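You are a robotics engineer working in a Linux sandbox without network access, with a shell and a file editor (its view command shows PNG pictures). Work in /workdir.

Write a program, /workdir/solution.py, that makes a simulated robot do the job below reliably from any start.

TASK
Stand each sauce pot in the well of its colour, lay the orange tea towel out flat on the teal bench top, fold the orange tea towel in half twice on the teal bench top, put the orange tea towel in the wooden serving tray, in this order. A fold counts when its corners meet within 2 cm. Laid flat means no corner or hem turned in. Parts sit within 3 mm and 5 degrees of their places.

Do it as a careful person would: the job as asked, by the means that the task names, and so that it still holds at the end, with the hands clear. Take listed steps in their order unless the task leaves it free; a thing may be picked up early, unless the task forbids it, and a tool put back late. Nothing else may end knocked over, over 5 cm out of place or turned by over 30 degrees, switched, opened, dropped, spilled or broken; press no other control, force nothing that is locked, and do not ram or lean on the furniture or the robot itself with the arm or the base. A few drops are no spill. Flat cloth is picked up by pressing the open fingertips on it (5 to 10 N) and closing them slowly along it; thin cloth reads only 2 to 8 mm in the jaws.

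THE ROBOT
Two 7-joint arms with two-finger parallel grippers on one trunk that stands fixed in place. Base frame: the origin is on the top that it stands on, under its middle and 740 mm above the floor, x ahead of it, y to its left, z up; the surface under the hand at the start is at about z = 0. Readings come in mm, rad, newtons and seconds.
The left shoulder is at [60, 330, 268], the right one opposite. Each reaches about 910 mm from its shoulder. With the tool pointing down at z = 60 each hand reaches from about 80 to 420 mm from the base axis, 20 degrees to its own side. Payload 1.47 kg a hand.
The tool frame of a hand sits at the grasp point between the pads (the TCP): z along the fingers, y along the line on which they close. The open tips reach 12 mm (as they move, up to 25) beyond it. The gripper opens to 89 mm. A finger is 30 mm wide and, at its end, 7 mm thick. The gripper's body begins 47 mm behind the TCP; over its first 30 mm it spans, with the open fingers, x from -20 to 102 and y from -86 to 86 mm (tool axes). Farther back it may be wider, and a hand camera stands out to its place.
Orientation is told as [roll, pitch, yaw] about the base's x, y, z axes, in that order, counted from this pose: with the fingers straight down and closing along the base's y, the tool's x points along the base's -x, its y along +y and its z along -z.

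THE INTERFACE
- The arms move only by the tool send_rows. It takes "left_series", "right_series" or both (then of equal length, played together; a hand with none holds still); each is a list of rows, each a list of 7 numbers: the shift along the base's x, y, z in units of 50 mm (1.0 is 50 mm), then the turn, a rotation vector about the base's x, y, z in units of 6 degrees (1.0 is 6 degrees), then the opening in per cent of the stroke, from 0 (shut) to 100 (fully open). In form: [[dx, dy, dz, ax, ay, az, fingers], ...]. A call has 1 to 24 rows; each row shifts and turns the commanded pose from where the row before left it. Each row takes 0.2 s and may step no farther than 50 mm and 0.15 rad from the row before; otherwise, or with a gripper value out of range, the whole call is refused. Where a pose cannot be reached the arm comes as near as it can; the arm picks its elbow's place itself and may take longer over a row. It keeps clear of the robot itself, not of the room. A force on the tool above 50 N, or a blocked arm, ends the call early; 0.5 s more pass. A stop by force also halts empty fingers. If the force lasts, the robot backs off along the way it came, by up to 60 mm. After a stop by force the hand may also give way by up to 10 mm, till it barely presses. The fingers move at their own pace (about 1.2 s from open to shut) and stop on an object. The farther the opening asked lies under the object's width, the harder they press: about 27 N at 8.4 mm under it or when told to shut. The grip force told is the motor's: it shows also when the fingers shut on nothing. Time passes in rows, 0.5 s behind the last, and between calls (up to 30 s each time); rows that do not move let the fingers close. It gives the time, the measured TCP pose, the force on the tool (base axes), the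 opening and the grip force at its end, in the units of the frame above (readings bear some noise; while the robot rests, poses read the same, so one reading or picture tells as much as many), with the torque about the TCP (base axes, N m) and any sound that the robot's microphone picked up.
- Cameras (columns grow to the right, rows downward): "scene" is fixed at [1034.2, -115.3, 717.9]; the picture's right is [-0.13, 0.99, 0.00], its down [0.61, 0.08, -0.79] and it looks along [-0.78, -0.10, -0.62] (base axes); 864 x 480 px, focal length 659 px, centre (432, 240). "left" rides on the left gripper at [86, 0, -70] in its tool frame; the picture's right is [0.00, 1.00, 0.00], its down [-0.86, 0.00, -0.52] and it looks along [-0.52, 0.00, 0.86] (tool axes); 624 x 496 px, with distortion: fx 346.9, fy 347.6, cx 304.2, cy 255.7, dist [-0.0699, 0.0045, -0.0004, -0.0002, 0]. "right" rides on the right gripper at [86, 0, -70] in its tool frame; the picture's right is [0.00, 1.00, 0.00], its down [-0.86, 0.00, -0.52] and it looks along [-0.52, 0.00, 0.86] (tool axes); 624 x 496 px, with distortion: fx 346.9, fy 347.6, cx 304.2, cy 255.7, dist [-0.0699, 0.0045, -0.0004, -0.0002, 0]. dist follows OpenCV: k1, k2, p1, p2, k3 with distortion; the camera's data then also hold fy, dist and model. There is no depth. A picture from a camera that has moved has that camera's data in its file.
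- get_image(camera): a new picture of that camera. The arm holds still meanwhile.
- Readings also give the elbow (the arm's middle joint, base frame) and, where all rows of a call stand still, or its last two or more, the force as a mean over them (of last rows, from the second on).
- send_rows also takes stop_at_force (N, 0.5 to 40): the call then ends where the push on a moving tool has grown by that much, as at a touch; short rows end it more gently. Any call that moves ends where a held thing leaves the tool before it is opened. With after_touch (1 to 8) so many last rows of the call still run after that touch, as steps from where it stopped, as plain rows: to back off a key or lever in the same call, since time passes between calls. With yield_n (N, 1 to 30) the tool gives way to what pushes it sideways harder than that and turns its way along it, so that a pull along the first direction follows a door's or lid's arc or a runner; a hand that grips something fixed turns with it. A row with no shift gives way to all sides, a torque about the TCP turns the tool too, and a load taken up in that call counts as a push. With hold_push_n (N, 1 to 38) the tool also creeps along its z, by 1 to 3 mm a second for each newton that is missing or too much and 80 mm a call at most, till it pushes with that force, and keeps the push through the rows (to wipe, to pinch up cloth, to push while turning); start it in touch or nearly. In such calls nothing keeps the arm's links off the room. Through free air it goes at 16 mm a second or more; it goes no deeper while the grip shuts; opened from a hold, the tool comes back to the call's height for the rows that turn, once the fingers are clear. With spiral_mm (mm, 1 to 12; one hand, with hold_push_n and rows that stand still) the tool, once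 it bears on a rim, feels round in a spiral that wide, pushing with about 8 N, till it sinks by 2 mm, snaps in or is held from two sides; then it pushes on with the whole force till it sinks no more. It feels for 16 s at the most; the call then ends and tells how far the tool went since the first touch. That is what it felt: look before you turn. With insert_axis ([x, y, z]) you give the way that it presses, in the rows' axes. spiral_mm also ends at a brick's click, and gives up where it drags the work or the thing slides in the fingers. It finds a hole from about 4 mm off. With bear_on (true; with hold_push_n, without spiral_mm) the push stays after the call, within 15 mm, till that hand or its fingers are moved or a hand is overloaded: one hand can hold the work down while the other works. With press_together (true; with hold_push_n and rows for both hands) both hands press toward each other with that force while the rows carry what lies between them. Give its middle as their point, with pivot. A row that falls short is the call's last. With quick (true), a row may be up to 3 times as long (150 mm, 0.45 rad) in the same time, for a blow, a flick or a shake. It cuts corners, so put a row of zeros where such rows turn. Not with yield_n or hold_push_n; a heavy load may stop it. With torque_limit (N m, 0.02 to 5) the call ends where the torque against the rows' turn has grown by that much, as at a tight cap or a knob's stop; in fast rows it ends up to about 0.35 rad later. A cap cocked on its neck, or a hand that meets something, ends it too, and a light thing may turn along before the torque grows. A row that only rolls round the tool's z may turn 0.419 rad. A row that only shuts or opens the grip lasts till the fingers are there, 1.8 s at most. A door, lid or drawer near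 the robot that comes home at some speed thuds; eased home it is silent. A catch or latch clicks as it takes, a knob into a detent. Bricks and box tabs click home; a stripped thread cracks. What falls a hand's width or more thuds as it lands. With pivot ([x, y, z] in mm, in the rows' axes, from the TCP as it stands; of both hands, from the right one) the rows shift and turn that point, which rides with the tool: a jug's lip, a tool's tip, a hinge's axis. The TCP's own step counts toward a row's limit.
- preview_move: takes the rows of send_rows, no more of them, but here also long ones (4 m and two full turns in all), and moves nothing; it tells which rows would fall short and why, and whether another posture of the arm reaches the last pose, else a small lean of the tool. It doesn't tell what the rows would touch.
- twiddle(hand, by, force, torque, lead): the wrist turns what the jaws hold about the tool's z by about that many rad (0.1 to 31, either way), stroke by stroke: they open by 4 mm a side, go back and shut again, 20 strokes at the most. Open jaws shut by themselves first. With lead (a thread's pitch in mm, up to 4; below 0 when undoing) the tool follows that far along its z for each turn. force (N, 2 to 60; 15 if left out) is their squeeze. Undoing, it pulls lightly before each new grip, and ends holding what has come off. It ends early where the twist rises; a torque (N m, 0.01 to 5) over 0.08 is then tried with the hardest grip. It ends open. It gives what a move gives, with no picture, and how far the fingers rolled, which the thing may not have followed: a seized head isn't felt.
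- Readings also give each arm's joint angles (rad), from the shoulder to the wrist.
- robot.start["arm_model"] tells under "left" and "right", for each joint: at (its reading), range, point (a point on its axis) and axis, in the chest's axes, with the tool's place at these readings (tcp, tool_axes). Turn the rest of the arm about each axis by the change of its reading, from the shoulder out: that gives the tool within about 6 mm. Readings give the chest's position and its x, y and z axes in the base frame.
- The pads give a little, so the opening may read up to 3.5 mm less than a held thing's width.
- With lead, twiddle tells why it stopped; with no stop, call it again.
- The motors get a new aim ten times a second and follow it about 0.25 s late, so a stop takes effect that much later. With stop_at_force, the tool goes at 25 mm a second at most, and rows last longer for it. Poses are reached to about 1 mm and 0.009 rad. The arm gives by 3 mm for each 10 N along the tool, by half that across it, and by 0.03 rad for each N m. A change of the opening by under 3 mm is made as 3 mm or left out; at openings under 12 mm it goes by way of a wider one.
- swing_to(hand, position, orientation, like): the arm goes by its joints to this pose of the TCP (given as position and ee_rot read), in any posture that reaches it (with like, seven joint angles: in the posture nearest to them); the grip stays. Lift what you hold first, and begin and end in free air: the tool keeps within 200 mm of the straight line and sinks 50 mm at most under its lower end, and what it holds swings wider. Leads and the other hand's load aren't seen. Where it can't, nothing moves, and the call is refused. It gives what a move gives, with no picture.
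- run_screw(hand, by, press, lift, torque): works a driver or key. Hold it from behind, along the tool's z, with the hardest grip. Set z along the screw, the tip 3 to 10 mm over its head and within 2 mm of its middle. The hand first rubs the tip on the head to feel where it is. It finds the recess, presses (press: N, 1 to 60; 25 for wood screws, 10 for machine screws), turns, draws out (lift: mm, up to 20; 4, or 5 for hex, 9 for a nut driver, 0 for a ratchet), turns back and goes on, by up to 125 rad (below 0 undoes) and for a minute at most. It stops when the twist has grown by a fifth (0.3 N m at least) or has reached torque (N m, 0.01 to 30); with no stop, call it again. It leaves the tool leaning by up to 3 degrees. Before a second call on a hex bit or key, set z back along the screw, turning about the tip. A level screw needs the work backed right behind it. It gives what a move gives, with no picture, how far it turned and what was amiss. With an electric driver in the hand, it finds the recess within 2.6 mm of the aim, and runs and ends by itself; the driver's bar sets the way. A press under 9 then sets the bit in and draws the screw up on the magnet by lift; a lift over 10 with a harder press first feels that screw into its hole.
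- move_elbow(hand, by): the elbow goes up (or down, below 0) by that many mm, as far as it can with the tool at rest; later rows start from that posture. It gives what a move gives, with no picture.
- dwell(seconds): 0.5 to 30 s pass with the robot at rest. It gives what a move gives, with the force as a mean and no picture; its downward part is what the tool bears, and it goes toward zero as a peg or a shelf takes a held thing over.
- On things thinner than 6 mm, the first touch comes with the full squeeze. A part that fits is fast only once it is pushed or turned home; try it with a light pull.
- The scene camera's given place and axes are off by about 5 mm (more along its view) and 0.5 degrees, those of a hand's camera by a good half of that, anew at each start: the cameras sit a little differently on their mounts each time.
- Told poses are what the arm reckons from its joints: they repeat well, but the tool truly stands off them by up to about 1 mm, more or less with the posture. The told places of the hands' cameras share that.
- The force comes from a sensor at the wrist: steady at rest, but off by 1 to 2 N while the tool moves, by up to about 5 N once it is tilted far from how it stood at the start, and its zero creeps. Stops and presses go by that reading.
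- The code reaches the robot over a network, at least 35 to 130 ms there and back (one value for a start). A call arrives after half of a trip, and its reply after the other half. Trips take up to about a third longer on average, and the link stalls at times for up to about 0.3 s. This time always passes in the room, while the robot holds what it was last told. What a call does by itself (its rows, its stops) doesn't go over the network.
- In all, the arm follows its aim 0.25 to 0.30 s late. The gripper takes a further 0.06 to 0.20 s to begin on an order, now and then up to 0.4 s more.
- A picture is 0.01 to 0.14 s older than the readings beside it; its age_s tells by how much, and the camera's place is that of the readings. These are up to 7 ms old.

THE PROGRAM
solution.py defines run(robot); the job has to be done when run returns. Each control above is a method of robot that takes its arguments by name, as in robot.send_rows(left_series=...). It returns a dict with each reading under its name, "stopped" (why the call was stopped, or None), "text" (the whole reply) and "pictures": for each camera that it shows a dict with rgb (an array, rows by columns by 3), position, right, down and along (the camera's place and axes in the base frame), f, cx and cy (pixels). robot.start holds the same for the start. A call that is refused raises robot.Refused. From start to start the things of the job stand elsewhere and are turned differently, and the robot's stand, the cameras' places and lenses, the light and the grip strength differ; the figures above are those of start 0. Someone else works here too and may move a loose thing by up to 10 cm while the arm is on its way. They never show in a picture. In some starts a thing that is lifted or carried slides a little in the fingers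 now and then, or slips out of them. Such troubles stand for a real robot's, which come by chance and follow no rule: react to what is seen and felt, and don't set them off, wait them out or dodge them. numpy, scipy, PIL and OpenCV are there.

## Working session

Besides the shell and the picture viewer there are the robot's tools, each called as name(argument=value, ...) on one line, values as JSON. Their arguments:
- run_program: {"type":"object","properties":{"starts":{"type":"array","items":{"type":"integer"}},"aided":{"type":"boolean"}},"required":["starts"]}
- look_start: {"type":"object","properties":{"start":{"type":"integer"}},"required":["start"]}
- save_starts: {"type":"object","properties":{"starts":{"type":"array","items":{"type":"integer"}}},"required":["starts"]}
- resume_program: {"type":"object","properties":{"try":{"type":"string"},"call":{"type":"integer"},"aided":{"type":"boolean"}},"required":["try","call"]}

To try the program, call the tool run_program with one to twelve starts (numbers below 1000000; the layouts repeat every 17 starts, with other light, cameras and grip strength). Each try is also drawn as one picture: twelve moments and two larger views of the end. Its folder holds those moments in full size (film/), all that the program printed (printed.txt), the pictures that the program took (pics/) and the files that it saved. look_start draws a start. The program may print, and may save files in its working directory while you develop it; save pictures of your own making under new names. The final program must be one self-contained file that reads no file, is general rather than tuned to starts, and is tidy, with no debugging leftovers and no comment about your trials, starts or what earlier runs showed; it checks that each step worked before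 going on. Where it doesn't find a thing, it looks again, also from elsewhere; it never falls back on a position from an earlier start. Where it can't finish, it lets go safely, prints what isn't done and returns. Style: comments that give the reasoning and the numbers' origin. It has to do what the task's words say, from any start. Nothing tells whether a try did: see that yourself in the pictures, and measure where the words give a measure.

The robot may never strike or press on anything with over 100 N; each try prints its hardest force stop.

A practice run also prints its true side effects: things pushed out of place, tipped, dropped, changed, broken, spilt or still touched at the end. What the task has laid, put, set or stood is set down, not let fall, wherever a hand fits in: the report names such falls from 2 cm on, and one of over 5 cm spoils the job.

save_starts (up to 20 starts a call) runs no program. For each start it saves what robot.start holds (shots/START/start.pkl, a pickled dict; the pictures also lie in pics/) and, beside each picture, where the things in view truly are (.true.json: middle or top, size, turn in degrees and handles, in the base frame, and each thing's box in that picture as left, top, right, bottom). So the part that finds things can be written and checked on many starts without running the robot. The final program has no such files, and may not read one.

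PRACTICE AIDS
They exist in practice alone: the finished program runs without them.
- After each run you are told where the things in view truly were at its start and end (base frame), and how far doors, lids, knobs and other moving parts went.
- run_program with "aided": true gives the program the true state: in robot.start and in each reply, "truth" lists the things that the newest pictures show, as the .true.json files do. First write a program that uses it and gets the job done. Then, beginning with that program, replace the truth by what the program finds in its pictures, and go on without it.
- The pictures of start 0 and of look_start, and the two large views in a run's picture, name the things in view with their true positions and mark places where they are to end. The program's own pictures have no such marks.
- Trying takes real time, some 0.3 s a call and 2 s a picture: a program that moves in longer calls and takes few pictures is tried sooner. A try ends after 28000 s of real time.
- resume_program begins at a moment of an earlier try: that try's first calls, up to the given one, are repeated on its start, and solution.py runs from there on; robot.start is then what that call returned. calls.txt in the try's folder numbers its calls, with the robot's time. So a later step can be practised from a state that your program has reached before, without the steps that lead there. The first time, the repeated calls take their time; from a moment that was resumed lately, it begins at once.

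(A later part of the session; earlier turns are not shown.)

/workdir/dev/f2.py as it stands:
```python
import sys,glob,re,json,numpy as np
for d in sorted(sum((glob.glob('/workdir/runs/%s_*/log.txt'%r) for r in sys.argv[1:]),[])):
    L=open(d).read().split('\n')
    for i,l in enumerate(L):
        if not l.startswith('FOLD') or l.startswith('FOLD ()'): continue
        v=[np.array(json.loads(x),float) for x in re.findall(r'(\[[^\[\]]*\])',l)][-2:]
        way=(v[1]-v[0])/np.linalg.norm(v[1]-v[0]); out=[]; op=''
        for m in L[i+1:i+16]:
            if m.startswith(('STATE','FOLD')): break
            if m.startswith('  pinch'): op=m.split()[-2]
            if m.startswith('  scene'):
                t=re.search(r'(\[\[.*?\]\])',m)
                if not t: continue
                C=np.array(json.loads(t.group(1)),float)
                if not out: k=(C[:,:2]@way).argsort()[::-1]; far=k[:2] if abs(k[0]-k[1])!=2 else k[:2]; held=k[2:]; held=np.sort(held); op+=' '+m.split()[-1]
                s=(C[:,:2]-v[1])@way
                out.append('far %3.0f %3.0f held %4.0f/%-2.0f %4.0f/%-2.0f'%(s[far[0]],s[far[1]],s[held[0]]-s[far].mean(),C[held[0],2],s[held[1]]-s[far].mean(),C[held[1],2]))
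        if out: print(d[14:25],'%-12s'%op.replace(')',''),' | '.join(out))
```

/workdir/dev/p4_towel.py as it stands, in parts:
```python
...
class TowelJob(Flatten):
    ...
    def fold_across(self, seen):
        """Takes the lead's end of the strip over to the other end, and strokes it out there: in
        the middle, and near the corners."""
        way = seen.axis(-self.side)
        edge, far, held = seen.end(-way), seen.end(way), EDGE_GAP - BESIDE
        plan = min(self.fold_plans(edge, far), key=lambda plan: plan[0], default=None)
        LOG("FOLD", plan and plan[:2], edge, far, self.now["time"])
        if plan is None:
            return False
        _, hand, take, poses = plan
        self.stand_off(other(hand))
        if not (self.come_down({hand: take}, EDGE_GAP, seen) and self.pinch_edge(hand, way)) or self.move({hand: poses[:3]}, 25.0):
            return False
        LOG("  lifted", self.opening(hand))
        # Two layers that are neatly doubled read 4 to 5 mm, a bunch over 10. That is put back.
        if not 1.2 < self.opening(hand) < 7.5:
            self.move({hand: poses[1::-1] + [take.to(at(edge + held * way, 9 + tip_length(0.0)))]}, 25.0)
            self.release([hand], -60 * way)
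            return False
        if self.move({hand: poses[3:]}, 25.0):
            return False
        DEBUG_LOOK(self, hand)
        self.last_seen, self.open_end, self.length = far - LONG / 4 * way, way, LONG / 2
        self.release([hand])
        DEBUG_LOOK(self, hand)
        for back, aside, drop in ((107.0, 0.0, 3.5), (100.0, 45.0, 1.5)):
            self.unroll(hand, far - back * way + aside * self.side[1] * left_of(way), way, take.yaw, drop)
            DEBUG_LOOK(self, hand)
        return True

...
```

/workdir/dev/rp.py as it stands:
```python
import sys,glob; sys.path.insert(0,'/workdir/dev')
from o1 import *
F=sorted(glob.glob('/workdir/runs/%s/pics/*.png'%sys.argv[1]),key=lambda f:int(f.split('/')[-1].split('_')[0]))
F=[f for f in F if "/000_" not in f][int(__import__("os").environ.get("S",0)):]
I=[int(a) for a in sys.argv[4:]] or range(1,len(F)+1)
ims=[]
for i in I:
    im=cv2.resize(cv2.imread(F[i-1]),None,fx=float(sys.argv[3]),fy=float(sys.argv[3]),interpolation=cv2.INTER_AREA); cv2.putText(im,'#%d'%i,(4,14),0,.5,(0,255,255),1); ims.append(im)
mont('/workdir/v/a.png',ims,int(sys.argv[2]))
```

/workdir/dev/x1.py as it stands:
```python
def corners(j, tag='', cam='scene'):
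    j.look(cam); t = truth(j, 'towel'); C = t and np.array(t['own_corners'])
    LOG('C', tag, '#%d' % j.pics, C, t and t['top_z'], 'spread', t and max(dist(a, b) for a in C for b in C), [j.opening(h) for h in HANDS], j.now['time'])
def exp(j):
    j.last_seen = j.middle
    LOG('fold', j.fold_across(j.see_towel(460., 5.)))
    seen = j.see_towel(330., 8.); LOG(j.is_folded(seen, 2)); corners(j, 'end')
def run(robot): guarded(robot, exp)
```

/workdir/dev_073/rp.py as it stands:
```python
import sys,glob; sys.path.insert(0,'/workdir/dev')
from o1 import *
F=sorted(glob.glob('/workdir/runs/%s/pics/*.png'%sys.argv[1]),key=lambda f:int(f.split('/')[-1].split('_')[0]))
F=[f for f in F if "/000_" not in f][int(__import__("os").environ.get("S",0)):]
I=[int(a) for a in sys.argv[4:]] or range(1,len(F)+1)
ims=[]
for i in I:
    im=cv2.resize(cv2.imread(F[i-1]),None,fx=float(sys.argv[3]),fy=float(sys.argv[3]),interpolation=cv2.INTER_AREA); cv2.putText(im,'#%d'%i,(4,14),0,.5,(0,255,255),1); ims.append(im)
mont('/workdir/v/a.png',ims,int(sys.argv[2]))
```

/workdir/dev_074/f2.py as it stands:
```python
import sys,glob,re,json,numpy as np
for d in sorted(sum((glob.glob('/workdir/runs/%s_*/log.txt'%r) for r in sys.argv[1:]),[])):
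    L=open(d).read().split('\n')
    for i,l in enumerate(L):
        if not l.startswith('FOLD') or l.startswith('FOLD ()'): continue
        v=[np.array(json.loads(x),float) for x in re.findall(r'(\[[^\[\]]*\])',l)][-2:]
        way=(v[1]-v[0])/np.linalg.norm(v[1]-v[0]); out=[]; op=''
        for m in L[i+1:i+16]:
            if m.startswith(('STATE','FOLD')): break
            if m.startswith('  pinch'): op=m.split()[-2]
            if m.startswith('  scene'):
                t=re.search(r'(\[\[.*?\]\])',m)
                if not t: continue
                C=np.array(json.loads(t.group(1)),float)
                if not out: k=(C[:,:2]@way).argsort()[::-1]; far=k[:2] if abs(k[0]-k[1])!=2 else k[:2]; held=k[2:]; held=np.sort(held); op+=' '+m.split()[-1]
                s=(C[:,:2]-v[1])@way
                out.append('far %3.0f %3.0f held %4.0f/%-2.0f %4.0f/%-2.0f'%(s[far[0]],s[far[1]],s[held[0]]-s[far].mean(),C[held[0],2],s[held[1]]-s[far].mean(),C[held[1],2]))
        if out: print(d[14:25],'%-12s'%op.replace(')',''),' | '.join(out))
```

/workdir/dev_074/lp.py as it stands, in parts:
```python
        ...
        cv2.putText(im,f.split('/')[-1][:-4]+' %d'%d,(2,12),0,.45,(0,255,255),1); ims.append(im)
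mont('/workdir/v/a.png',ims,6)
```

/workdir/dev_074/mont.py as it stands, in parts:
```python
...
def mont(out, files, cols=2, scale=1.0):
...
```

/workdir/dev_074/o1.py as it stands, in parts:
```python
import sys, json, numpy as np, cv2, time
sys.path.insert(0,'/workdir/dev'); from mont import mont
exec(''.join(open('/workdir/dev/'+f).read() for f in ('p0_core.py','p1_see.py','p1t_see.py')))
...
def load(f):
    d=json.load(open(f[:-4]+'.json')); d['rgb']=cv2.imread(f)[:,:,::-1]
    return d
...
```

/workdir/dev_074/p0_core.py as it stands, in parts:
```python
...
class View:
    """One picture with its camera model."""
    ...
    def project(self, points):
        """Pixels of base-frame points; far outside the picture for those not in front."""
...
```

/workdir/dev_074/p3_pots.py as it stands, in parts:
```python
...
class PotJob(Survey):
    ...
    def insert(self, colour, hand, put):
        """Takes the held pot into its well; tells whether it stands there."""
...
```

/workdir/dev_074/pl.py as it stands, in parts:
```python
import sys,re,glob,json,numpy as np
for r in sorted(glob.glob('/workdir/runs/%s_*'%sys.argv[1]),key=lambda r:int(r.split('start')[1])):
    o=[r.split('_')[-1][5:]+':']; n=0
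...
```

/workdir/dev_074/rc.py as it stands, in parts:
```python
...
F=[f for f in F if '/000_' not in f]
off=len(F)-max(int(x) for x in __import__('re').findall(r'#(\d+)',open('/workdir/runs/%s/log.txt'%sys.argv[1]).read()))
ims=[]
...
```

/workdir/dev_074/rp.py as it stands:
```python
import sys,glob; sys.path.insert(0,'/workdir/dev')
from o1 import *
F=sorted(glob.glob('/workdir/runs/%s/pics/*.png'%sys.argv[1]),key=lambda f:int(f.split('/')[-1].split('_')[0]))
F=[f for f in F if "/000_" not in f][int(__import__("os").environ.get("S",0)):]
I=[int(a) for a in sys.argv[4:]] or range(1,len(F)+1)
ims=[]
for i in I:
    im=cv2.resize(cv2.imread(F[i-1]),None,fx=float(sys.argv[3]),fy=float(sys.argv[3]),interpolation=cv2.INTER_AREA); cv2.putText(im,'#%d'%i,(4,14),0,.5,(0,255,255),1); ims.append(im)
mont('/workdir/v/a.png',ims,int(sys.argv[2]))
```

```bash
cd /workdir; python3 dev/f2.py 073; for r in 073_start58 073_start65 073_start67 074_start74 074_start77 074_start81 074_start83; do echo $r; grep -A9 "^FOLD" runs/$r/log.txt | grep -E "scene|balance|pinch" | head -5 | cut -c1-250; done
```

```text
073_start56 3.7 3.7      far  -5 -12 held  -78/14  -79/33 | far  47  40 held  -77/7   -73/16 | far  48  40 held  -65/8   -52/21
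073_start56 12.9 12.6    far  -8 -12 held  -33/33 -169/5  | far  -6  -9 held   14/8  -132/6  | far  -6  -9 held   14/8  -132/6 
073_start58 9.9 3.9      far  -4  -7 held  -67/27  -75/28 | far  -4  -7 held  -13/9     7/7  | far  -3  -7 held    1/8     6/6 
073_start60 9.2 4.3      far   2 -51 held  -61/19  -67/5  | far  24 -28 held   42/1    46/8  | far  24 -28 held   42/1    46/8 
073_start64 11.7 10.9    far  -3 -25 held  -71/11  -33/52 | far  -1 -20 held   -2/30    5/24 | far  17  -2 held    2/29    8/21
073_start65 10.5 5.1     far  -8  -9 held  -72/16  -70/21 | far  -6  -8 held    2/8     2/6  | far  -6  -8 held    3/7     2/6 
073_start67 9.9 4.5      far -13 -15 held  -68/15  -75/13 | far -11 -10 held   -9/9     9/7  | far -11 -10 held   -9/8     9/7 
073_start58
  balance 56/1.50:-0.30(17) 52/1.61:-0.01(17) 45/1.61:-0.24(17) 37/1.69:-0.22(19) 34/1.77:-0.07(19) 27/1.80:0.28(20) 23/1.70:-0.30(18) 18/1.81:-0.32(15) 13/1.92:-0.79(18)
  pinch ((right [350,-524,1] 180 9.9)) 796
  scene #75 511 {36 [[406,-174,1],[395,-243,27],[400,-251,28],[407,-177,5]] 0.27} (39.5 3.9)
  scene #76 516 {23 [[406,-174,1],[402,-189,9],[407,-169,7],[410,-177,2]] 0.27} (39.5 43.9)
  scene #77 524 {24 [[406,-173,1],[407,-174,8],[408,-169,6],[410,-177,2]] 0.26} (39.5 88.9)
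073_start65
  balance 57/1.50:-0.35(17) 51/1.62:0.22(19) 46/1.55:0.01(16) 41/1.54:-0.13(18) 36/1.59:-0.02(18) 31/1.59:-0.47(17) 24/1.76:-0.00(16) 20/1.76:-0.14(17) 15/1.81:-0.65(20)
  pinch ((right [359,-536,1] 179 10.5)) 906
  scene #97 604 {45 [[414,-259,16],[417,-188,1],[423,-187,9],[415,-257,21]] 0.25} (40.2 5.1)
  scene #98 609 {18 [[424,-184,8],[420,-187,1],[425,-185,4],[425,-184,6]] 0.27} (40.2 44.1)
  scene #99 617 {18 [[425,-183,7],[420,-187,1],[425,-185,4],[425,-184,6]] 0.27} (40.2 88.9)
073_start67
  balance 56/1.50:-0.08(18) 51/1.53:0.06(20) 46/1.51:0.10(18) 37/1.48:-0.21(18) 34/1.55:-0.05(16) 30/1.57:0.23(17) 24/1.49:0.17(17) 19/1.43:-0.10(20) 14/1.46:-0.66(19)
  pinch ((right [348,-508,1] 180 9.9)) 665
  scene #67 462 {33 [[396,-235,15],[410,-166,11],[411,-168,20],[396,-242,13]] 0.26} (39.9 4.5)
  scene #68 467 {20 [[409,-173,9],[413,-164,4],[416,-163,6],[411,-155,7]] 0.27} (39.9 43.5)
  scene #69 474 {20 [[410,-173,8],[414,-164,4],[417,-163,6],[412,-155,7]] 0.27} (39.9 88.8)
074_start74
  balance 56/1.50:-0.31(18) 50/1.61:-0.30(17) 44/1.71:-0.45(17) 40/1.87:-0.27(17) 34/1.96:-0.26(17) 29/2.05:-0.01(18) 24/2.06:-0.25(18) 19/2.14:0.44(15) 14/1.99:-0.56(17)
  pinch ((right [353,-520,1] 184 6.8)) 1079
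  scene #133 685 {34 [[383,-168,1],[386,-222,13],[385,-224,14],[383,-174,12]] 0.26} (40.5 4.4)
  scene #134 690 {32 [[384,-167,1],[385,-182,17],[376,-163,13],[387,-171,6]] 0.27} (40.5 43.5)
  scene #135 697 {25 [[391,-154,1],[390,-166,16],[385,-149,9],[394,-159,5]] 0.27} (40.5 88.7)
074_start77
  balance 56/1.50:-0.17(19) 51/1.56:-0.05(20) 46/1.58:-0.12(18) 40/1.62:-0.10(18) 34/1.65:0.19(17) 30/1.58:-0.12(18) 24/1.63:-0.09(18) 20/1.66:0.16(18) 14/1.60:-1.05(20)
  pinch ((right [352,-431,2] 180 8.4)) 882
  scene #75 562 {37 [[400,-149,14],[402,-87,1],[404,-91,2],[402,-149,23]] 0.25} (39.6 4.4)
  scene #76 567 {23 [[406,-88,13],[405,-87,1],[407,-91,2],[402,-72,3]] 0.26} (39.6 44.4)
  scene #77 574 {20 [[398,-76,13],[406,-87,1],[408,-91,2],[403,-71,2]] 0.26} (39.6 88.8)
074_start81
  balance 56/1.50:0.08(17) 52/1.47:0.08(18) 47/1.44:0.14(21) 40/1.39:-0.04(16) 35/1.41:0.41(18) 30/1.27:0.01(18) 26/1.26:0.03(17) 19/1.25:-0.35(17) 15/1.37:-0.47(19)
  pinch ((right [342,-496,1] 180 6.8)) 896
  scene #82 614 {40 [[405,-150,3],[399,-224,28],[371,-222,28],[404,-148,1]] 0.24} (39.5 4.4)
  scene #83 619 {25 [[411,-144,3],[408,-125,4],[406,-146,14],[410,-142,1]] 0.26} (39.5 43.7)
  scene #84 626 {20 [[411,-144,3],[408,-125,4],[407,-145,12],[410,-142,1]] 0.26} (39.5 88.9)
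074_start83
  balance 56/1.50:-0.29(19) 51/1.60:-0.13(20) 46/1.65:-0.15(18) 40/1.70:-0.20(16) 35/1.77:0.02(18) 30/1.76:0.11(19) 25/1.72:0.02(18) 20/1.72:-0.09(18) 15/1.75:-0.23(18)
  pinch ((right [354,-527,1] 180 6.1)) 898
  scene #79 579 {38 [[399,-266,31],[412,-189,3],[411,-179,1],[380,-266,37]] 0.25} (39.4 3.7)
  scene #80 584 {22 [[411,-178,6],[415,-182,2],[414,-177,1],[413,-179,7]] 0.26} (39.4 43.5)
  scene #81 591 {22 [[412,-178,5],[416,-181,2],[414,-177,1],[415,-180,5]] 0.26} (39.4 88.7)
```

```bash
cd /workdir; python3 - <<'E'
import sys,glob,re; sys.path.insert(0,'/workdir/dev')
from o1 import *
ims=[]
for r in '073_start58 073_start65 074_start83 073_start67 074_start74 074_start77 074_start81'.split():
    F=sorted((f for f in glob.glob('/workdir/runs/%s/pics/*.png'%r) if '/000_' not in f),key=lambda f:int(f.split('/')[-1].split('_')[0]))
    L=open('/workdir/runs/%s/log.txt'%r).read().split('\nFOLD')[1]
    for n in re.findall(r'scene #(\d+)',L)[:3]:
        im=cv2.resize(cv2.imread(F[int(n)-1])[60:400],None,fx=.75,fy=.75,interpolation=cv2.INTER_AREA); cv2.putText(im,r[-2:]+'#'+n,(4,14),0,.5,(0,255,255),1); ims.append(im)
mont('/workdir/v/a.png',ims,3)
E
```

```text
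(no output)
```

View /workdir/v/a.png

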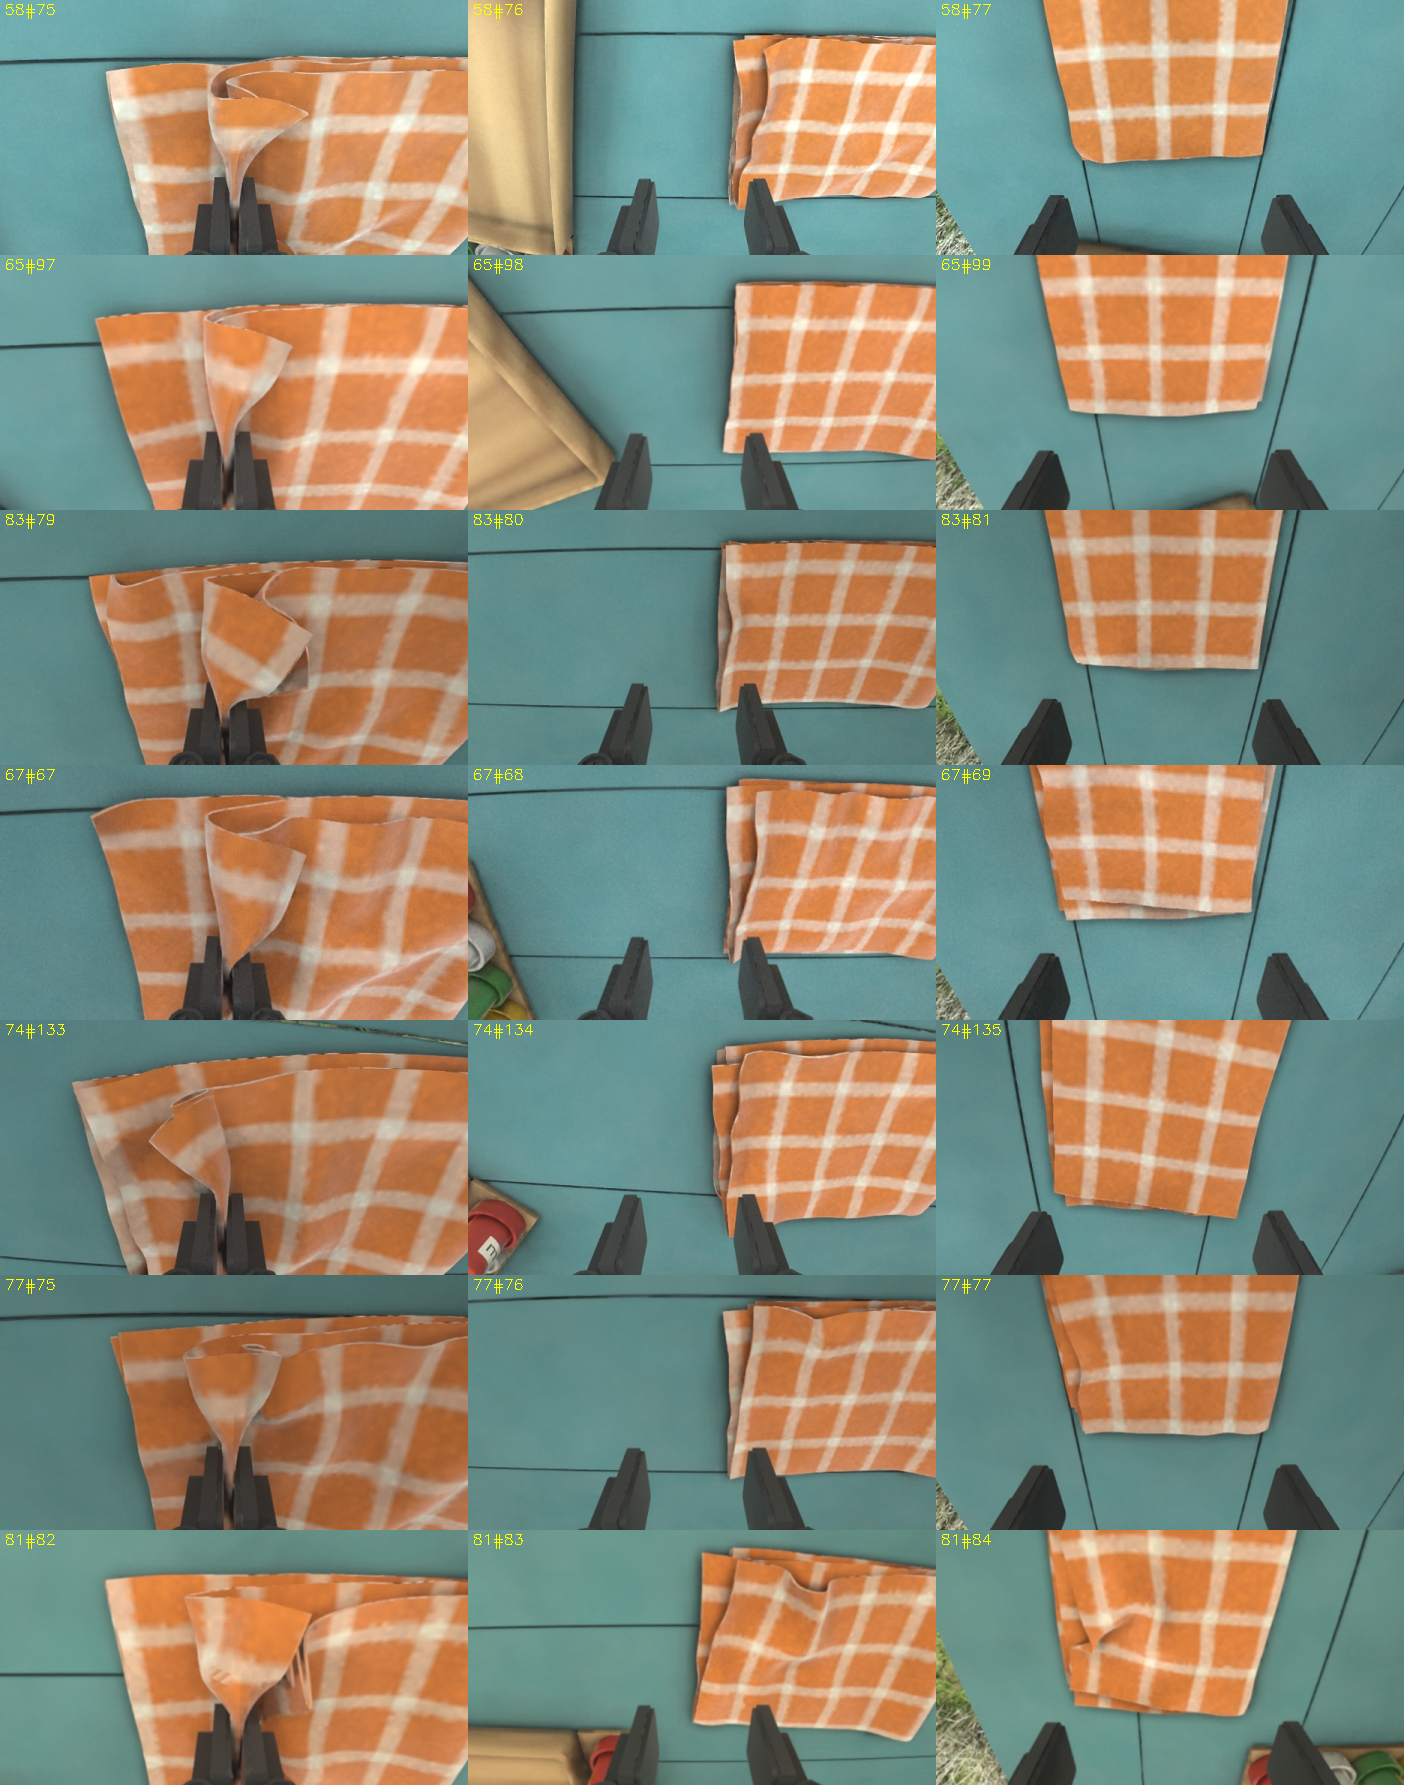

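```bash
cd /workdir; sed -i 's/for back, aside, drop in ((107.0, 0.0, 3.5), (100.0, 45.0, 1.5)):/for back, aside, drop in STROKES:/' dev/p4_towel.py; sed -i 's/^# The folded towel.s lowest hems lie so far/STROKES = ((107.0, 0.0, 3.5), (185.0, 54.0, 0.7), (135.0, 54.0, 0.7), (92.0, 54.0, 0.7))\n\n&/' dev/p4_towel.py; python3 dev/rs.py dev/x1.py 033_start35:510
```

```text
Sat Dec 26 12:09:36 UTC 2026
033_start35 ['320', '510.1', 's', 'get_image']
```

resume_program(try="033_start35", call=320, aided=true)

```text
start 35: the program ran to its end; ended at 594 s after 53 calls; force stops 0; side effects: none; picture: runs/076_start35/film.png
truly, at the start (base frame, mm): wooden serving tray middle [299.0, 352.0, 16.0], turned -164.0 degrees; chilli sauce pot middle [142.0, -191.0, 30.0], turned -109.0 degrees; garlic sauce pot middle [49.0, 97.0, 30.0], turned -7.0 degrees; mint sauce pot middle [134.0, 53.0, 30.0], turned 180.0 degrees; mango sauce pot middle [367.0, 42.0, 30.0], turned 150.0 degrees; orange tea towel middle [406.0, -228.0, 25.0], its own corners [[474.0, -292.0, 16.0], [384.0, -271.0, 1.0], [428.0, -193.0, 27.0], [475.0, -288.0, 44.0]], 19% lying open; teal bench top top [200.0, 100.0, 0.0], turned 90.0 degrees; serving tray top [290.0, 381.0, 6.0], turned -164.0 degrees
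truly, at the end (base frame, mm): wooden serving tray middle [299.0, 351.0, 16.0], turned -164.0 degrees; chilli sauce pot middle [403.0, 251.0, 36.0], turned 38.0 degrees; garlic sauce pot middle [358.0, 238.0, 36.0], turned -22.0 degrees; mint sauce pot middle [311.0, 224.0, 36.0], turned -129.0 degrees; mango sauce pot middle [264.0, 211.0, 36.0], turned -161.0 degrees; orange tea towel middle [360.0, -142.0, 4.0], its own corners [[416.0, -45.0, 1.0], [417.0, -48.0, 13.0], [415.0, -38.0, 4.0], [421.0, -51.0, 2.0]], 26% lying open; teal bench top top [200.0, 100.0, 0.0], turned 90.0 degrees
```

```bash
cd /workdir; tail -n +3 runs/076*/log.txt | cut -c1-260; python3 dev/rp.py 076_start35 3 0.75 5 6 7 8 9 10
```

```text
FOLD (2.55 right) [354,-447] [352,-48] 510
  balance 56/1.50:0.05(17) 52/1.48:0.09(18) 46/1.45:0.17(20) 41/1.39:0.39(15) 35/1.26:0.28(16) 30/1.16:0.58(18) 26/0.96:0.06(18) 20/0.94:-0.37(18) 16/1.07:-0.73(19)
  pinch ((right [359,-401,2] 180 10)) 538
   OFF 17 right [354,-399,32] [359,-402,41] 180 [-0.69,-2.92]
  lifted 4.3
  scene #3 20 {34 [[415,-54,1],[405,-123,14],[411,-119,18],[418,-63,1]] 0.26} (39.7 4.3)
  scene #4 23 {26 [[415,-53,1],[413,-75,25],[414,-47,8],[420,-59,1]] 0.26} (39.7 43.5)
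  scene #5 29 {24 [[417,-52,1],[419,-60,17],[416,-46,6],[421,-58,1]] 0.27} (39.7 88.8)
  scene #6 35 {21 [[416,-49,1],[417,-56,17],[415,-42,5],[421,-55,2]] 0.26} (39.7 88.8)
  scene #7 41 {21 [[415,-47,1],[416,-51,16],[414,-39,4],[420,-52,2]] 0.26} (39.7 88.8)
  scene #8 47 {21 [[416,-45,1],[417,-48,13],[415,-38,4],[421,-51,2]] 0.26} (39.7 88.8)
fold True
  pic #9 right t 592 (0.251 ([357,-143] 93.1 [205,148]) [197,139] [204,142] [8.0,4.3,3.4,3.1] 1) {21 [[416,-45,1],[417,-48,13],[415,-38,4],[421,-51,2]] 0.26}
  packet [3.13,0.97] [2.44,4.31] 8.02 0.837
True
C end #10 [[416,-45,1],[417,-48,13],[415,-38,4],[421,-51,2]] 21 spread 14.5 (39.7 88.8) 592
```

View /workdir/v/a.png

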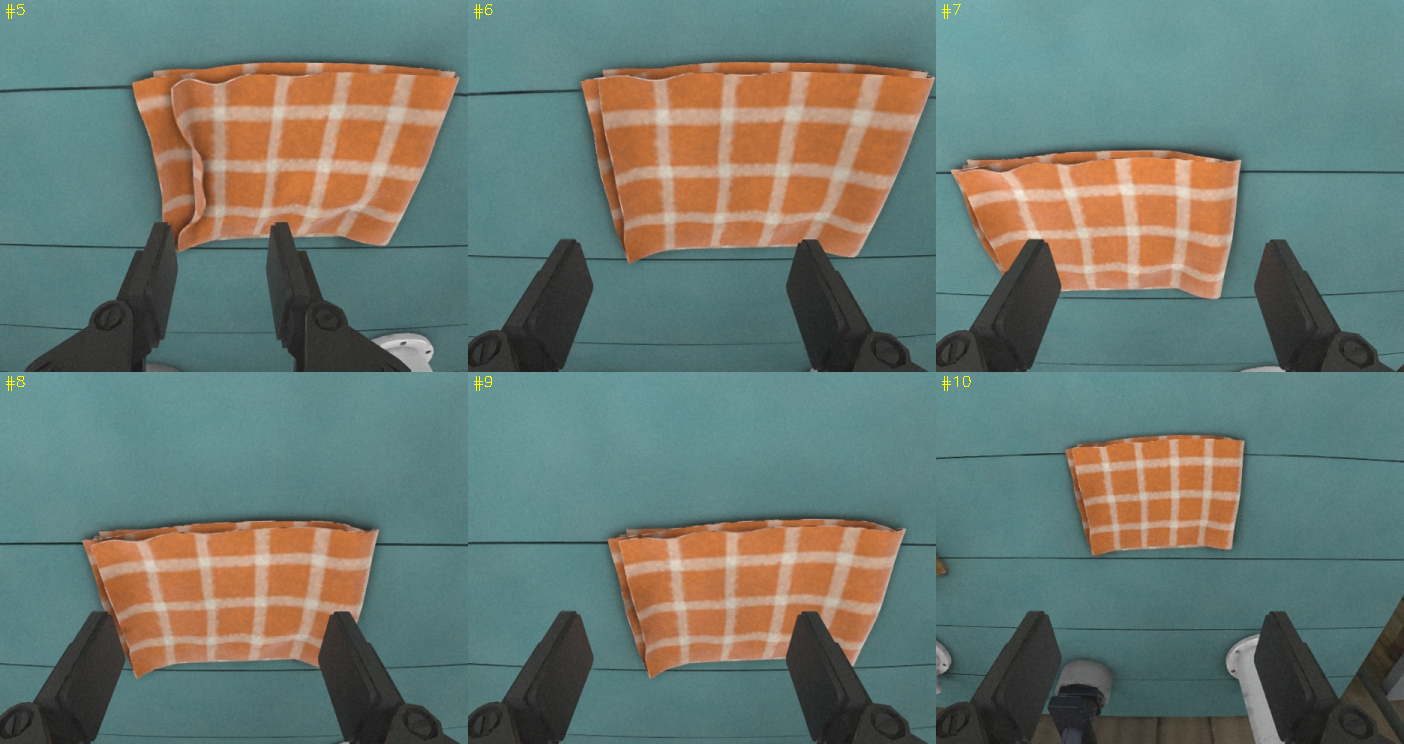

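```bash
cd /workdir; sed -i 's/^STROKES = .*/STROKES = ((107.0, 0.0, 3.5), (140.0, 54.0, 0.7), (92.0, 54.0, 0.7))/' dev/p4_towel.py; f(){ sed -n '/^area/,$p' runs/074_start$1/log.txt | grep -v -E "swivel|^  pic|scene|STATE" | cut -c1-200; }; f 78 | head -75; echo; f 72 | head -60
```

```text
area 1 [358,-370] 10 0
FLATTEN heap 202
  end right ([443,-487] [439,-465] True False) ([442,-482] [444,-458] True False)
  pinch ((right [445,-459,3] 84.6 3.9)) 215
  length 279
  hem [344,-289] 3 0.884 None 1 None
FLATTEN trailed 243
  end right ([346,-294] [349,-349] True True) ([346,-297] [349,-350] True True)
  pinch ((right [352,-350,1] 274 2)) 255
  length 297
  hem [456,-349] 3 0.862 None 1 None
FLATTEN trailed 285
  end right ([457,-345] [399,-368] True True) ([456,-349] [433,-359] True False)
  pinch ((right [435,-359,2] 203 7)) 301
  length 244
FLATTEN trailed 334
  end right ([360,-343] [345,-364] True False) ([360,-348] [344,-371] True False)
  pinch ((right [347,-371,1] 236 3.1)) 346
  length 236
  hem [280,-342] 2 0.84 None 1 None
FLATTEN trailed 381
  end right ([281,-335] [322,-384] True True) ([293,-343] [310,-359] True False)
  pinch ((right [313,-359,5] 317 2.3)) 396
  length 286
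  hem [372,-715] 2 0.79 None 1 None
  hem [256,-393] 4 0.851 None -1 None
FLATTEN trailed 431
  end right ([321,-314] [319,-341] True False) ([327,-322] [321,-348] True False)
  pinch ((right [324,-348,1] 256 4.3)) 442
  length 280
  hem [409,-618] 2 0.74 None 1 None
  hem [306,-301] 2 0.726 None -1 None
FLATTEN trailed 470
  end right ([317,-308] [341,-349] True True) ([331,-320] [331,-342] True False)
  pinch ((right [333,-341,3] 270 3.5)) 484
  length 279
  hem [410,-349] 3 0.899 None 1 None
FLATTEN trailed 516
  end right ([408,-352] [360,-380] True True) ([408,-354] [360,-382] True True)
  pinch ((right [362,-382,1] 210 1.6)) 532
  pinch ((right [362,-382,2] 209 3.5)) 549
  length 321
FLATTEN trailed 579
  end right ([214,-338] [230,-356] True False) ([217,-341] [235,-359] True False)
  pinch ((right [235,-358,7] 315 2.3)) 598
  length 307
  end left ([323,-260] [344,-311] True True) ([323,-255] [345,-308] True True)
  pinch ((left [346,-309,2] 113 3.1)) 630
  span 385 -1 (1.6 2.3) 643
  lay 0 0
KEEP -1 False [264,-214] () 658
  next ([383,-518] [364,-501] True False) 327 120
  pinch ((right [345,-483,1] 106 2)) 671
FLATTEN next 672
  span 287 1 (1.6 2) 679
  lay 75 45
  tilt left 35 0
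  tilt right 35 0
  drag 50
TIDY drag True [-1.0,-0.0] 8.25 (58.3) 705
  drag 58.3
  hem [508,-537] 8 0.879 ([469,-491] [465,-203]) 1 True
FLATTEN hem 725
  pinch ((right [472,-492,1] 90.8 4.3) (left [465,-205,2] 91.2 8.2)) 737
  hem [261,-535] 3 0.838 None -1 None
FLATTEN heap 746
  end right ([270,-532] [300,-490] True True) ([272,-538] [287,-518] True False)
  pinch ((right [288,-518,1] 53.5 2.3)) 764
  length 368
  end left ([378,-198] [358,-251] True True) ([378,-196] [373,-220] True False)
  pinch ((left [373,-223,2] 77.3 0.8)) 799
  pinch ((left [375,-223,1] 77.7 2)) 812
  span 445 -1 (2 2) 822
  lay 0 0
KEEP -1 False [263,-198] (([446,-497] 8) ([433,-313] 2)) 838

area 1 [373,-384] 29 20.5
  hem [361,-509] 2 0.722 None -1 None
FLATTEN heap 248
  end right ([354,-507] [404,-468] True True) ([403,-493] [417,-475] True False)
  pinch ((right [419,-475,10] 52.1 4.8)) 261
  length 162
FLATTEN trailed 292
  end right ([372,-417] [370,-438] True False) ([372,-418] [366,-442] True False)
  pinch ((right [370,-442,3] 257 0.3)) 303
  pinch ((right [369,-443,3] 257 4.5)) 315
  length 186
  hem [449,-457] 3 0.812 None 1 None
FLATTEN trailed 346
  end right ([444,-457] [391,-468] True True) ([445,-460] [391,-473] True True)
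  pinch ((right [394,-475,4] 193 0.8)) 362
  pinch ((right [393,-474,5] 193 5.1)) 374
  length 104
  hem [259,-556] 2 0.849 None -1 None
FLATTEN trailed 402
  end right ([267,-547] [317,-565] True True) ([266,-547] [318,-564] True True)
  pinch ((right [320,-566,4] 162 3.2)) 417
  length 190
  hem [474,-437] 2 0.857 None 1 None
  hem [374,-407] 2 0.761 None -1 None
  hem [321,-465] 4 0.867 None -1 None
FLATTEN trailed 445
  end right ([379,-413] [406,-457] True True) ([380,-415] [407,-459] True True)
  pinch ((right [410,-461,5] 300 3.5)) 459
  length 295
  hem [393,-343] 6 0.876 ([353,-387] [342,-639]) 1 True
FLATTEN hem 490
  pinch ((right [344,-641,4] 87.4 4.5) (left [351,-392,7] 87.6 5.6)) 502
  span 265 1 (4.5 3.5) 510
  lay 45 60
  tilt left 35 12
  tilt right 35 12
  drag 65
  hem [460,-542] 3 0.803 None 1 None
FLATTEN heap 536
  end right ([466,-550] [485,-488] True True) ([502,-549] [505,-531] True False)
  pinch ((right [509,-530,5] 80.5 6.4)) 547
  length 321
  end left ([357,-259] [352,-281] True False) ([361,-257] [355,-280] True False)
  pinch ((left [356,-281,2] 74.9 2.9)) 579
  span 362 -1 (2.9 2.4) 589
  lay 0 0
KEEP -1 False [278,-229] (([275,-599] 2) ([439,-557] 5) ([392,-220] 8)) 604
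  next ([433,-555] [386,-529] True True) 361 155
  pinch ((right [388,-530,2] 110 2.4)) 617
FLATTEN next 618
  span 349 1 (2.9 1.9) 625
  lay 45 60
  tilt left 35 0
  tilt right 35 0
  drag 55
FLATTEN heap 650
  end right ([457,-223] [446,-247] True False) ([460,-232] [447,-254] True False)
  pinch ((right [449,-254,3] 240 4.5)) 660
  length 271
  hem [394,-311] 5 0.861 ([353,-354] [352,-585]) 1 True
```

```bash
cd /workdir; cat dev/pt.py; python3 dev/pv3.py v/a.png 6 2.6 0 'trailed' 074_start78 074_start72 074_start77 074_start79; sed -n '/^area/,$p' runs/074_start78/log.txt | grep -E "^  pic|length|pinch" | head -44 | cut -c1-22,100-260
```

```text
"""pt.py out cols scale run:time ...: raw pictures logged at these times"""
import sys,glob,re; sys.path.insert(0,'/workdir/dev')
from o1 import *
ims=[]
for a in sys.argv[4:]:
    run,t=a.split(':'); L=open(f'/workdir/runs/{run}/log.txt').read().split('\n')
    F=sorted((f for f in glob.glob(f'/workdir/runs/{run}/pics/*.png') if '/000_' not in f),key=lambda f:int(f.split('/')[-1].split('_')[0]))
    l=min((l for l in L if l.startswith('  pic ')),key=lambda l:abs(float(l.split()[4])-float(t)))
    f=F[int(re.search(r'#(\d+)',l).group(1))-1]; v=View(load(f)); s=float(sys.argv[3])
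    im=cv2.resize(cv2.imread(f),None,fx=s,fy=s,interpolation=cv2.INTER_AREA)
    m=re.search(r'(\[\[.*?\]\])',l)
    for p in json.loads(m.group(1)) if m else []: cv2.circle(im,tuple((v.project(np.array(p,float))*s).astype(int).tolist()),4,(0,0,255),1)
    cv2.putText(im,a,(2,12),0,.45,(255,255,255),1); ims.append(im[:int(330*s)])
mont(sys.argv[1],ims,int(sys.argv[2]))
  pic #25 right t 202 0.934) {67 [[474,-462,24],[406,-396,1],[475,-349,36],[371,-450,2]] 0.26}
  pic #26 right t 206  {67 [[474,-462,24],[406,-396,1],[475,-349,36],[371,-450,2]] 0.26}
  pinch ((right [445,-
  pic #27 left t 232 (3) {191 [[357,-581,191],[408,-493,1],[332,-286,4],[281,-476,1]] 0.28}
  length 279
  pic #28 right t 243 7) {34 [[368,-700,24],[408,-493,1],[345,-295,3],[274,-475,1]] 0.37}
  pic #29 right t 247 4 [[368,-700,24],[408,-493,1],[345,-295,3],[274,-475,1]] 0.37}
  pinch ((right [352,-
  pic #30 left t 273 (77) {180 [[297,-329,1],[390,-412,10],[362,-615,179],[386,-319,1]] 0.29}
  length 297
  pic #31 right t 285 992) {40 [[292,-357,1],[399,-462,8],[361,-724,9],[392,-356,1]] 0.39}
  pic #32 right t 288 27) {40 [[292,-357,1],[399,-462,8],[361,-724,9],[392,-356,1]] 0.39}
  pinch ((right [435,-
  pic #33 left t 320 ({176 [[367,-587,1],[295,-327,2],[379,-325,3],[404,-605,110]] 0.32}
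  length 244
  pic #34 right t 332 36 [[378,-596,1],[283,-366,3],[365,-348,4],[384,-679,1]] 0.39}
  pic #35 right t 334  [[378,-596,1],[283,-366,3],[365,-348,4],[384,-679,1]] 0.39}
  pic #36 right t 337 6 [[378,-596,1],[283,-366,3],[365,-348,4],[384,-679,1]] 0.39}
  pinch ((right [347,-
  pic #37 left t 365 (76) {186 [[312,-394,1],[374,-565,153],[358,-590,177],[299,-338,4]] 0.2}
  length 236
  pic #38 right t 378 77) {37 [[312,-395,1],[401,-652,3],[338,-701,8],[299,-339,3]] 0.32}
  pic #39 right t 381 37 [[312,-395,1],[401,-652,3],[338,-701,8],[299,-339,3]] 0.32}
  pic #40 right t 388 64) {37 [[312,-395,1],[401,-652,3],[338,-701,8],[299,-339,3]] 0.32}
  pinch ((right [313,-
  pic #41 left t 417 (77 [[382,-618,90],[325,-308,13],[341,-279,3],[329,-582,34]] 0.25}
  length 286
  pic #42 right t 429 92,-677,1],[326,-356,9],[333,-317,2],[311,-608,1]] 0.36}
  pic #43 right t 431 ) {36 [[392,-677,1],[326,-356,9],[333,-317,2],[311,-608,1]] 0.36}
  pic #44 right t 434 36 [[392,-677,1],[326,-356,9],[333,-317,2],[311,-608,1]] 0.36}
  pinch ((right [324,-
  pic #45 left t 459 (01) {194 [[292,-371,7],[357,-559,177],[354,-592,162],[348,-408,3]] 0.24}
  length 280
  pic #46 right t 470 ) {41 [[292,-392,8],[351,-669,15],[352,-704,1],[350,-435,1]] 0.34}
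  pic #47 right t 474 1 [[292,-392,8],[351,-669,15],[352,-704,1],[350,-435,1]] 0.34}
  pinch ((right [333,-
  pic #48 left t 506 () {180 [[359,-577,109],[400,-319,4],[314,-300,1],[340,-590,25]] 0.31}
  length 279
  pic #49 right t 516 51) {37 [[367,-646,1],[413,-354,4],[301,-313,8],[345,-594,1]] 0.41}
  pic #50 right t 519 4) {37 [[367,-646,1],[413,-354,4],[301,-313,8],[345,-594,1]] 0.41}
  pinch ((right [362,-
  pinch ((right [362,-
  pic #51 left t 566 (.751) {209 [[414,-371,3],[354,-590,209],[375,-537,1],[229,-273,10]] 0.35}
  length 321
```

View /workdir/v/a.png

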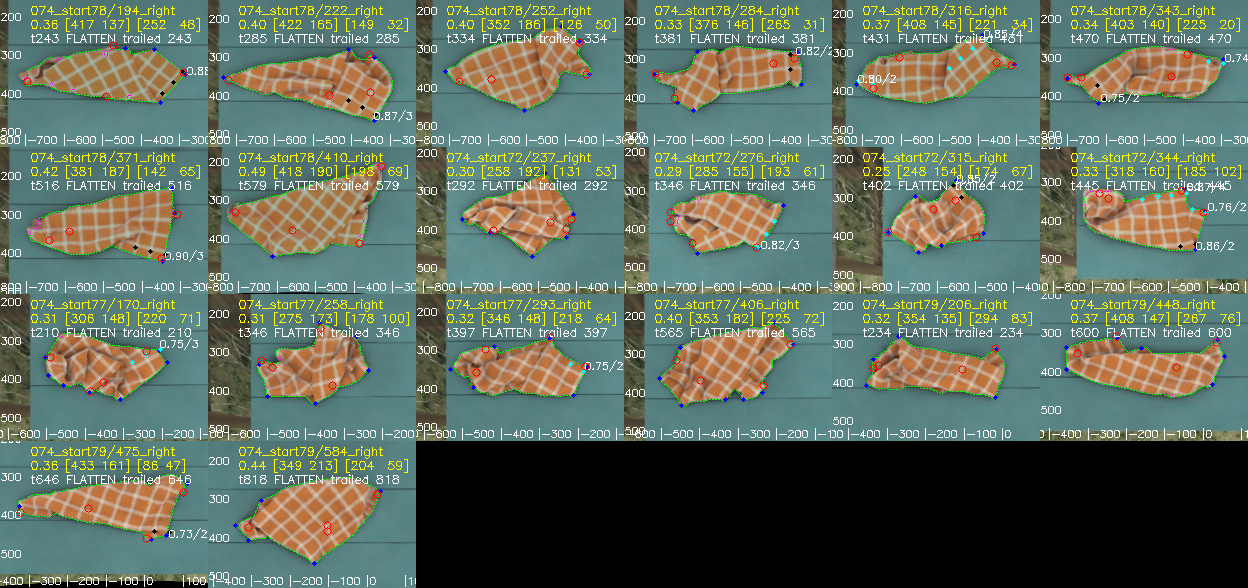

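```bash
cd /workdir; for d in runs/074_*; do grep -B2 -A9 "^KEEP" $d/log.txt | awk -v d=${d##*start} '/^KEEP/{print d, $0} /^  next|^  span|^  lay|^  pinch|no come|no travel/{print "    ",$0}' | cut -c1-150; done | head -120
```

```text
       lay 0 0
68 KEEP -1 False [290,-243] () 834
       next ([308,-625] [297,-603] True False) 383 18.5
       pinch ((right [322,-246,4] 229 3.2)) 858
       lay 0 0
68 KEEP -1 False [290,-243] (([482,-361] 4)) 906
       next ([402,-562] [384,-549] True False) 338 113
       pinch ((right [361,-531,3] 104 2.5)) 913
       span 314 1 (3.2 2.5) 920
       lay 30 75
       lay 0 0
72 KEEP -1 False [278,-229] (([275,-599] 2) ([439,-557] 5) ([392,-220] 8)) 604
       next ([433,-555] [386,-529] True True) 361 155
       pinch ((right [388,-530,2] 110 2.4)) 617
       span 349 1 (2.9 1.9) 625
       lay 45 60
       lay 0 0
73 KEEP -1 False [233,-79] (([420,-396] 10)) 271
       next ([415,-403] [366,-373] True True) 372 182
       pinch ((right [368,-373,2] 114 2.4)) 283
       span 335 1 (2.8 2.4) 290
       lay 45 45
       lay 0 0
73 KEEP -1 False [233,-78] () 844
       next ([310,-489] [296,-470] True False) 418 76.6
       pinch ((right [240,-90,2] 268 2.8)) 863
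       lay 0 0
73 KEEP -1 True [234,-70] (([405,-373] 2) ([424,-220] 9)) 916
       pinch ((right [234,-481,4] 57.7 10.8)) 930
       span 435 1 (3.2 2.4) 942
       lay 0 0
73 KEEP 1 False [423,-55] (([260,-240] 2) ([266,-366] 7)) 959
       next ([274,-362] [325,-357] True True) 341 150
       pinch ((right [328,-357,2] 72.5 2)) 970
       span 332 -1 (3.2 2) 977
       lay 0 0
       lay 0 0
74 KEEP -1 False [263,-192] (([415,-511] 8) ([444,-280] 4)) 756
       next ([410,-509] [359,-493] True True) 350 147
       pinch ((right [360,-494,3] 108 0.4)) 768
       pinch ((right [371,-486,3] 113 2.9) (left [284,-284,3] 113 2.5)) 795
       span 228 1 (2.5 2.5) 801
       lay 0 0
74 KEEP -1 False [264,-192] (([450,-451] 8) ([434,-288] 2)) 1193
       next ([442,-453] [391,-439] True True) 316 178
       lay 0 0
77 KEEP -1 False [263,-100] (([476,-221] 4)) 283
       next ([327,-539] [314,-519] True False) 443 64.6
       pinch ((right [422,-240,2] 206 0)) 305
       pinch ((right [422,-240,2] 206 11.2)) 318
       lay 0 0
77 KEEP -1 False [263,-101] (([424,-206] 9)) 468
       next ([360,-438] [339,-424] True False) 351 97
       pinch ((right [262,-464,4] 66 4.4) (left [367,-226,2] 65.9 2.4)) 494
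       span 284 1 (2.4 3.6) 502
       lay 75 0
       lay 0 0
77 KEEP -1 True [263,-78] (([256,-540] 10) ([428,-398] 3) ([456,-205] 10)) 651
       pinch ((right [255,-504,3] 88.8 3.6)) 665
       span 444 1 (2.4 3.2) 675
       lay 0 0
77 KEEP 1 False [454,-78] (([273,-204] 3) ([289,-400] 7)) 691
       next ([288,-408] [347,-387] True True) 370 166
       pinch ((right [348,-387,2] 71.2 2)) 704
       span 334 -1 (2.4 2) 711
       lay 0 0
       lay 0 0
78 KEEP -1 False [264,-214] () 658
       next ([383,-518] [364,-501] True False) 327 120
       pinch ((right [345,-483,1] 106 2)) 671
       span 287 1 (1.6 2) 679
       lay 75 45
       lay 0 0
78 KEEP -1 False [263,-198] (([446,-497] 8) ([433,-313] 2)) 838
       next ([444,-497] [388,-482] True True) 350 181
       pinch ((right [390,-482,1] 114 2.7)) 851
       span 329 1 (2 2.3) 858
       lay 75 45
       lay 0 0
79 KEEP -1 True [273,180] (([427,-110] 2) ([476,82] 9)) 303
       pinch ((right [279,-203,2] 105 3.1)) 315
       span 416 1 (2 2.7) 323
       lay 45 0
79 KEEP 1 False [510,204] (([326,91] 3)) 338
       next ([369,-90] [386,-76] True False) 326 140
       pinch ((right [413,-53,2] 69.2 2.3)) 352
       span 288 -1 (2 2.3) 359
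       lay 0 0
       lay 0 0
79 KEEP -1 False [273,184] (([324,-250] 9)) 520
       next ([326,-241] [301,-195] True True) 428 52.3
       pinch ((right [307,-192,2] 59.6 3.1) (left [450,50,2] 59.3 2.7)) 537
       span 299 1 (2.7 2.3) 544
       lay 0 0
79 KEEP -1 False [273,180] (([413,-111] 7) ([454,73] 3)) 732
       next ([403,-111] [356,-94] True True) 318 129
       pinch ((right [357,-91,2] 111 2.3) (left [279,111,2] 111 2.3)) 754
       span 228 1 (2.3 2.3) 760
       lay 0 0
79 KEEP -1 False [273,181] (([427,-70] 7) ([478,75] 3)) 906
       next ([423,-68] [370,-56] True True) 291 150
       pinch ((right [419,66,2] 191 2.3)) 929
       lay 0 0
79 KEEP -1 False [274,187] (([454,-105] 7) ([457,41] 3)) 981
       next ([442,-117] [396,-95] True True) 347 169
       pinch ((right [398,-93,2] 113 2.7)) 993
       span 328 1 (3.5 2.3) 1000
       lay 0 0
79 KEEP -1 False [274,180] (([389,-158] 8) ([452,25] 4)) 1088
       next ([381,-155] [332,-140] True True) 352 108
       pinch ((right [334,-138,3] 100 3.5)) 1102
       span 338 1 (2.7 3.1) 1109
       lay 60 90
       lay 0 0
80 KEEP -1 False [222,-102] (([377,-352] 7) ([404,-231] 4)) 359
       next ([373,-350] [318,-344] True True) 290 151
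       lay 0 0
80 KEEP -1 False [222,-82] (([393,-377] 7) ([415,-243] 3)) 430
       next ([389,-375] [334,-371] True True) 338 168
       pinch ((right [336,-371,2] 111 2.4)) 443
```

```bash
cd /workdir; cat > dev/pk.py <<'E'
"""pk.py out RUN lo hi: for each KEEP, the picture then, and the next STATE picture"""
import sys,glob,re; sys.path.insert(0,'/workdir/dev')
from o1 import *
ims=[]
for d in sorted(glob.glob('/workdir/runs/%s_*'%sys.argv[2])):
    L=open(d+'/log.txt').read().split('\n')
    F=sorted((f for f in glob.glob(d+'/pics/*.png') if '/000_' not in f),key=lambda f:int(f.split('/')[-1].split('_')[0]))
    def im(l,txt,pts=()):
        f=F[int(re.search(r'#(\d+)',l).group(1))-1]; v=View(load(f)); s=.5
        i=cv2.resize(cv2.imread(f),None,fx=s,fy=s,interpolation=cv2.INTER_AREA)
        m=re.search(r'(\[\[.*?\]\])',l)
        for k,p in enumerate(json.loads(m.group(1)) if m else []): cv2.putText(i,str(k),tuple((v.project(np.array(p,float))*s).astype(int).tolist()),0,.45,(255,0,0),2)
        for p in pts: cv2.circle(i,tuple((v.project(np.array(list(p)+[2.]))*s).astype(int).tolist()),4,(0,0,0),2)
        cv2.putText(i,txt,(2,12),0,.45,(255,255,255),1); return i[:170]
    for i,l in enumerate(L):
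        if l.startswith('KEEP') and L[i+1].startswith('  next'):
            e=next(k for k in range(i,len(L)) if L[k].startswith(('STATE','GIVEUP','done')))
            pin=[json.loads(re.search(r'\[.*?\]',x).group())[:2] for x in L[i:e] if x.startswith('  pinch')]
            b=max(k for k in range(e) if L[k].startswith('  pic '))
            ims+=[im(L[i-1],d[-2:]+' '+L[i-1].split()[4]+' '+l.split()[1]+' '+' '.join(L[i+1].split()[-2:]),pin),im(L[b],'after' if pin else 'skipped')]
mont(sys.argv[1],ims[int(sys.argv[3]):int(sys.argv[4])],6)
E
python3 dev/pk.py v/a.png 074 0 60
```

```text
(no output)
```

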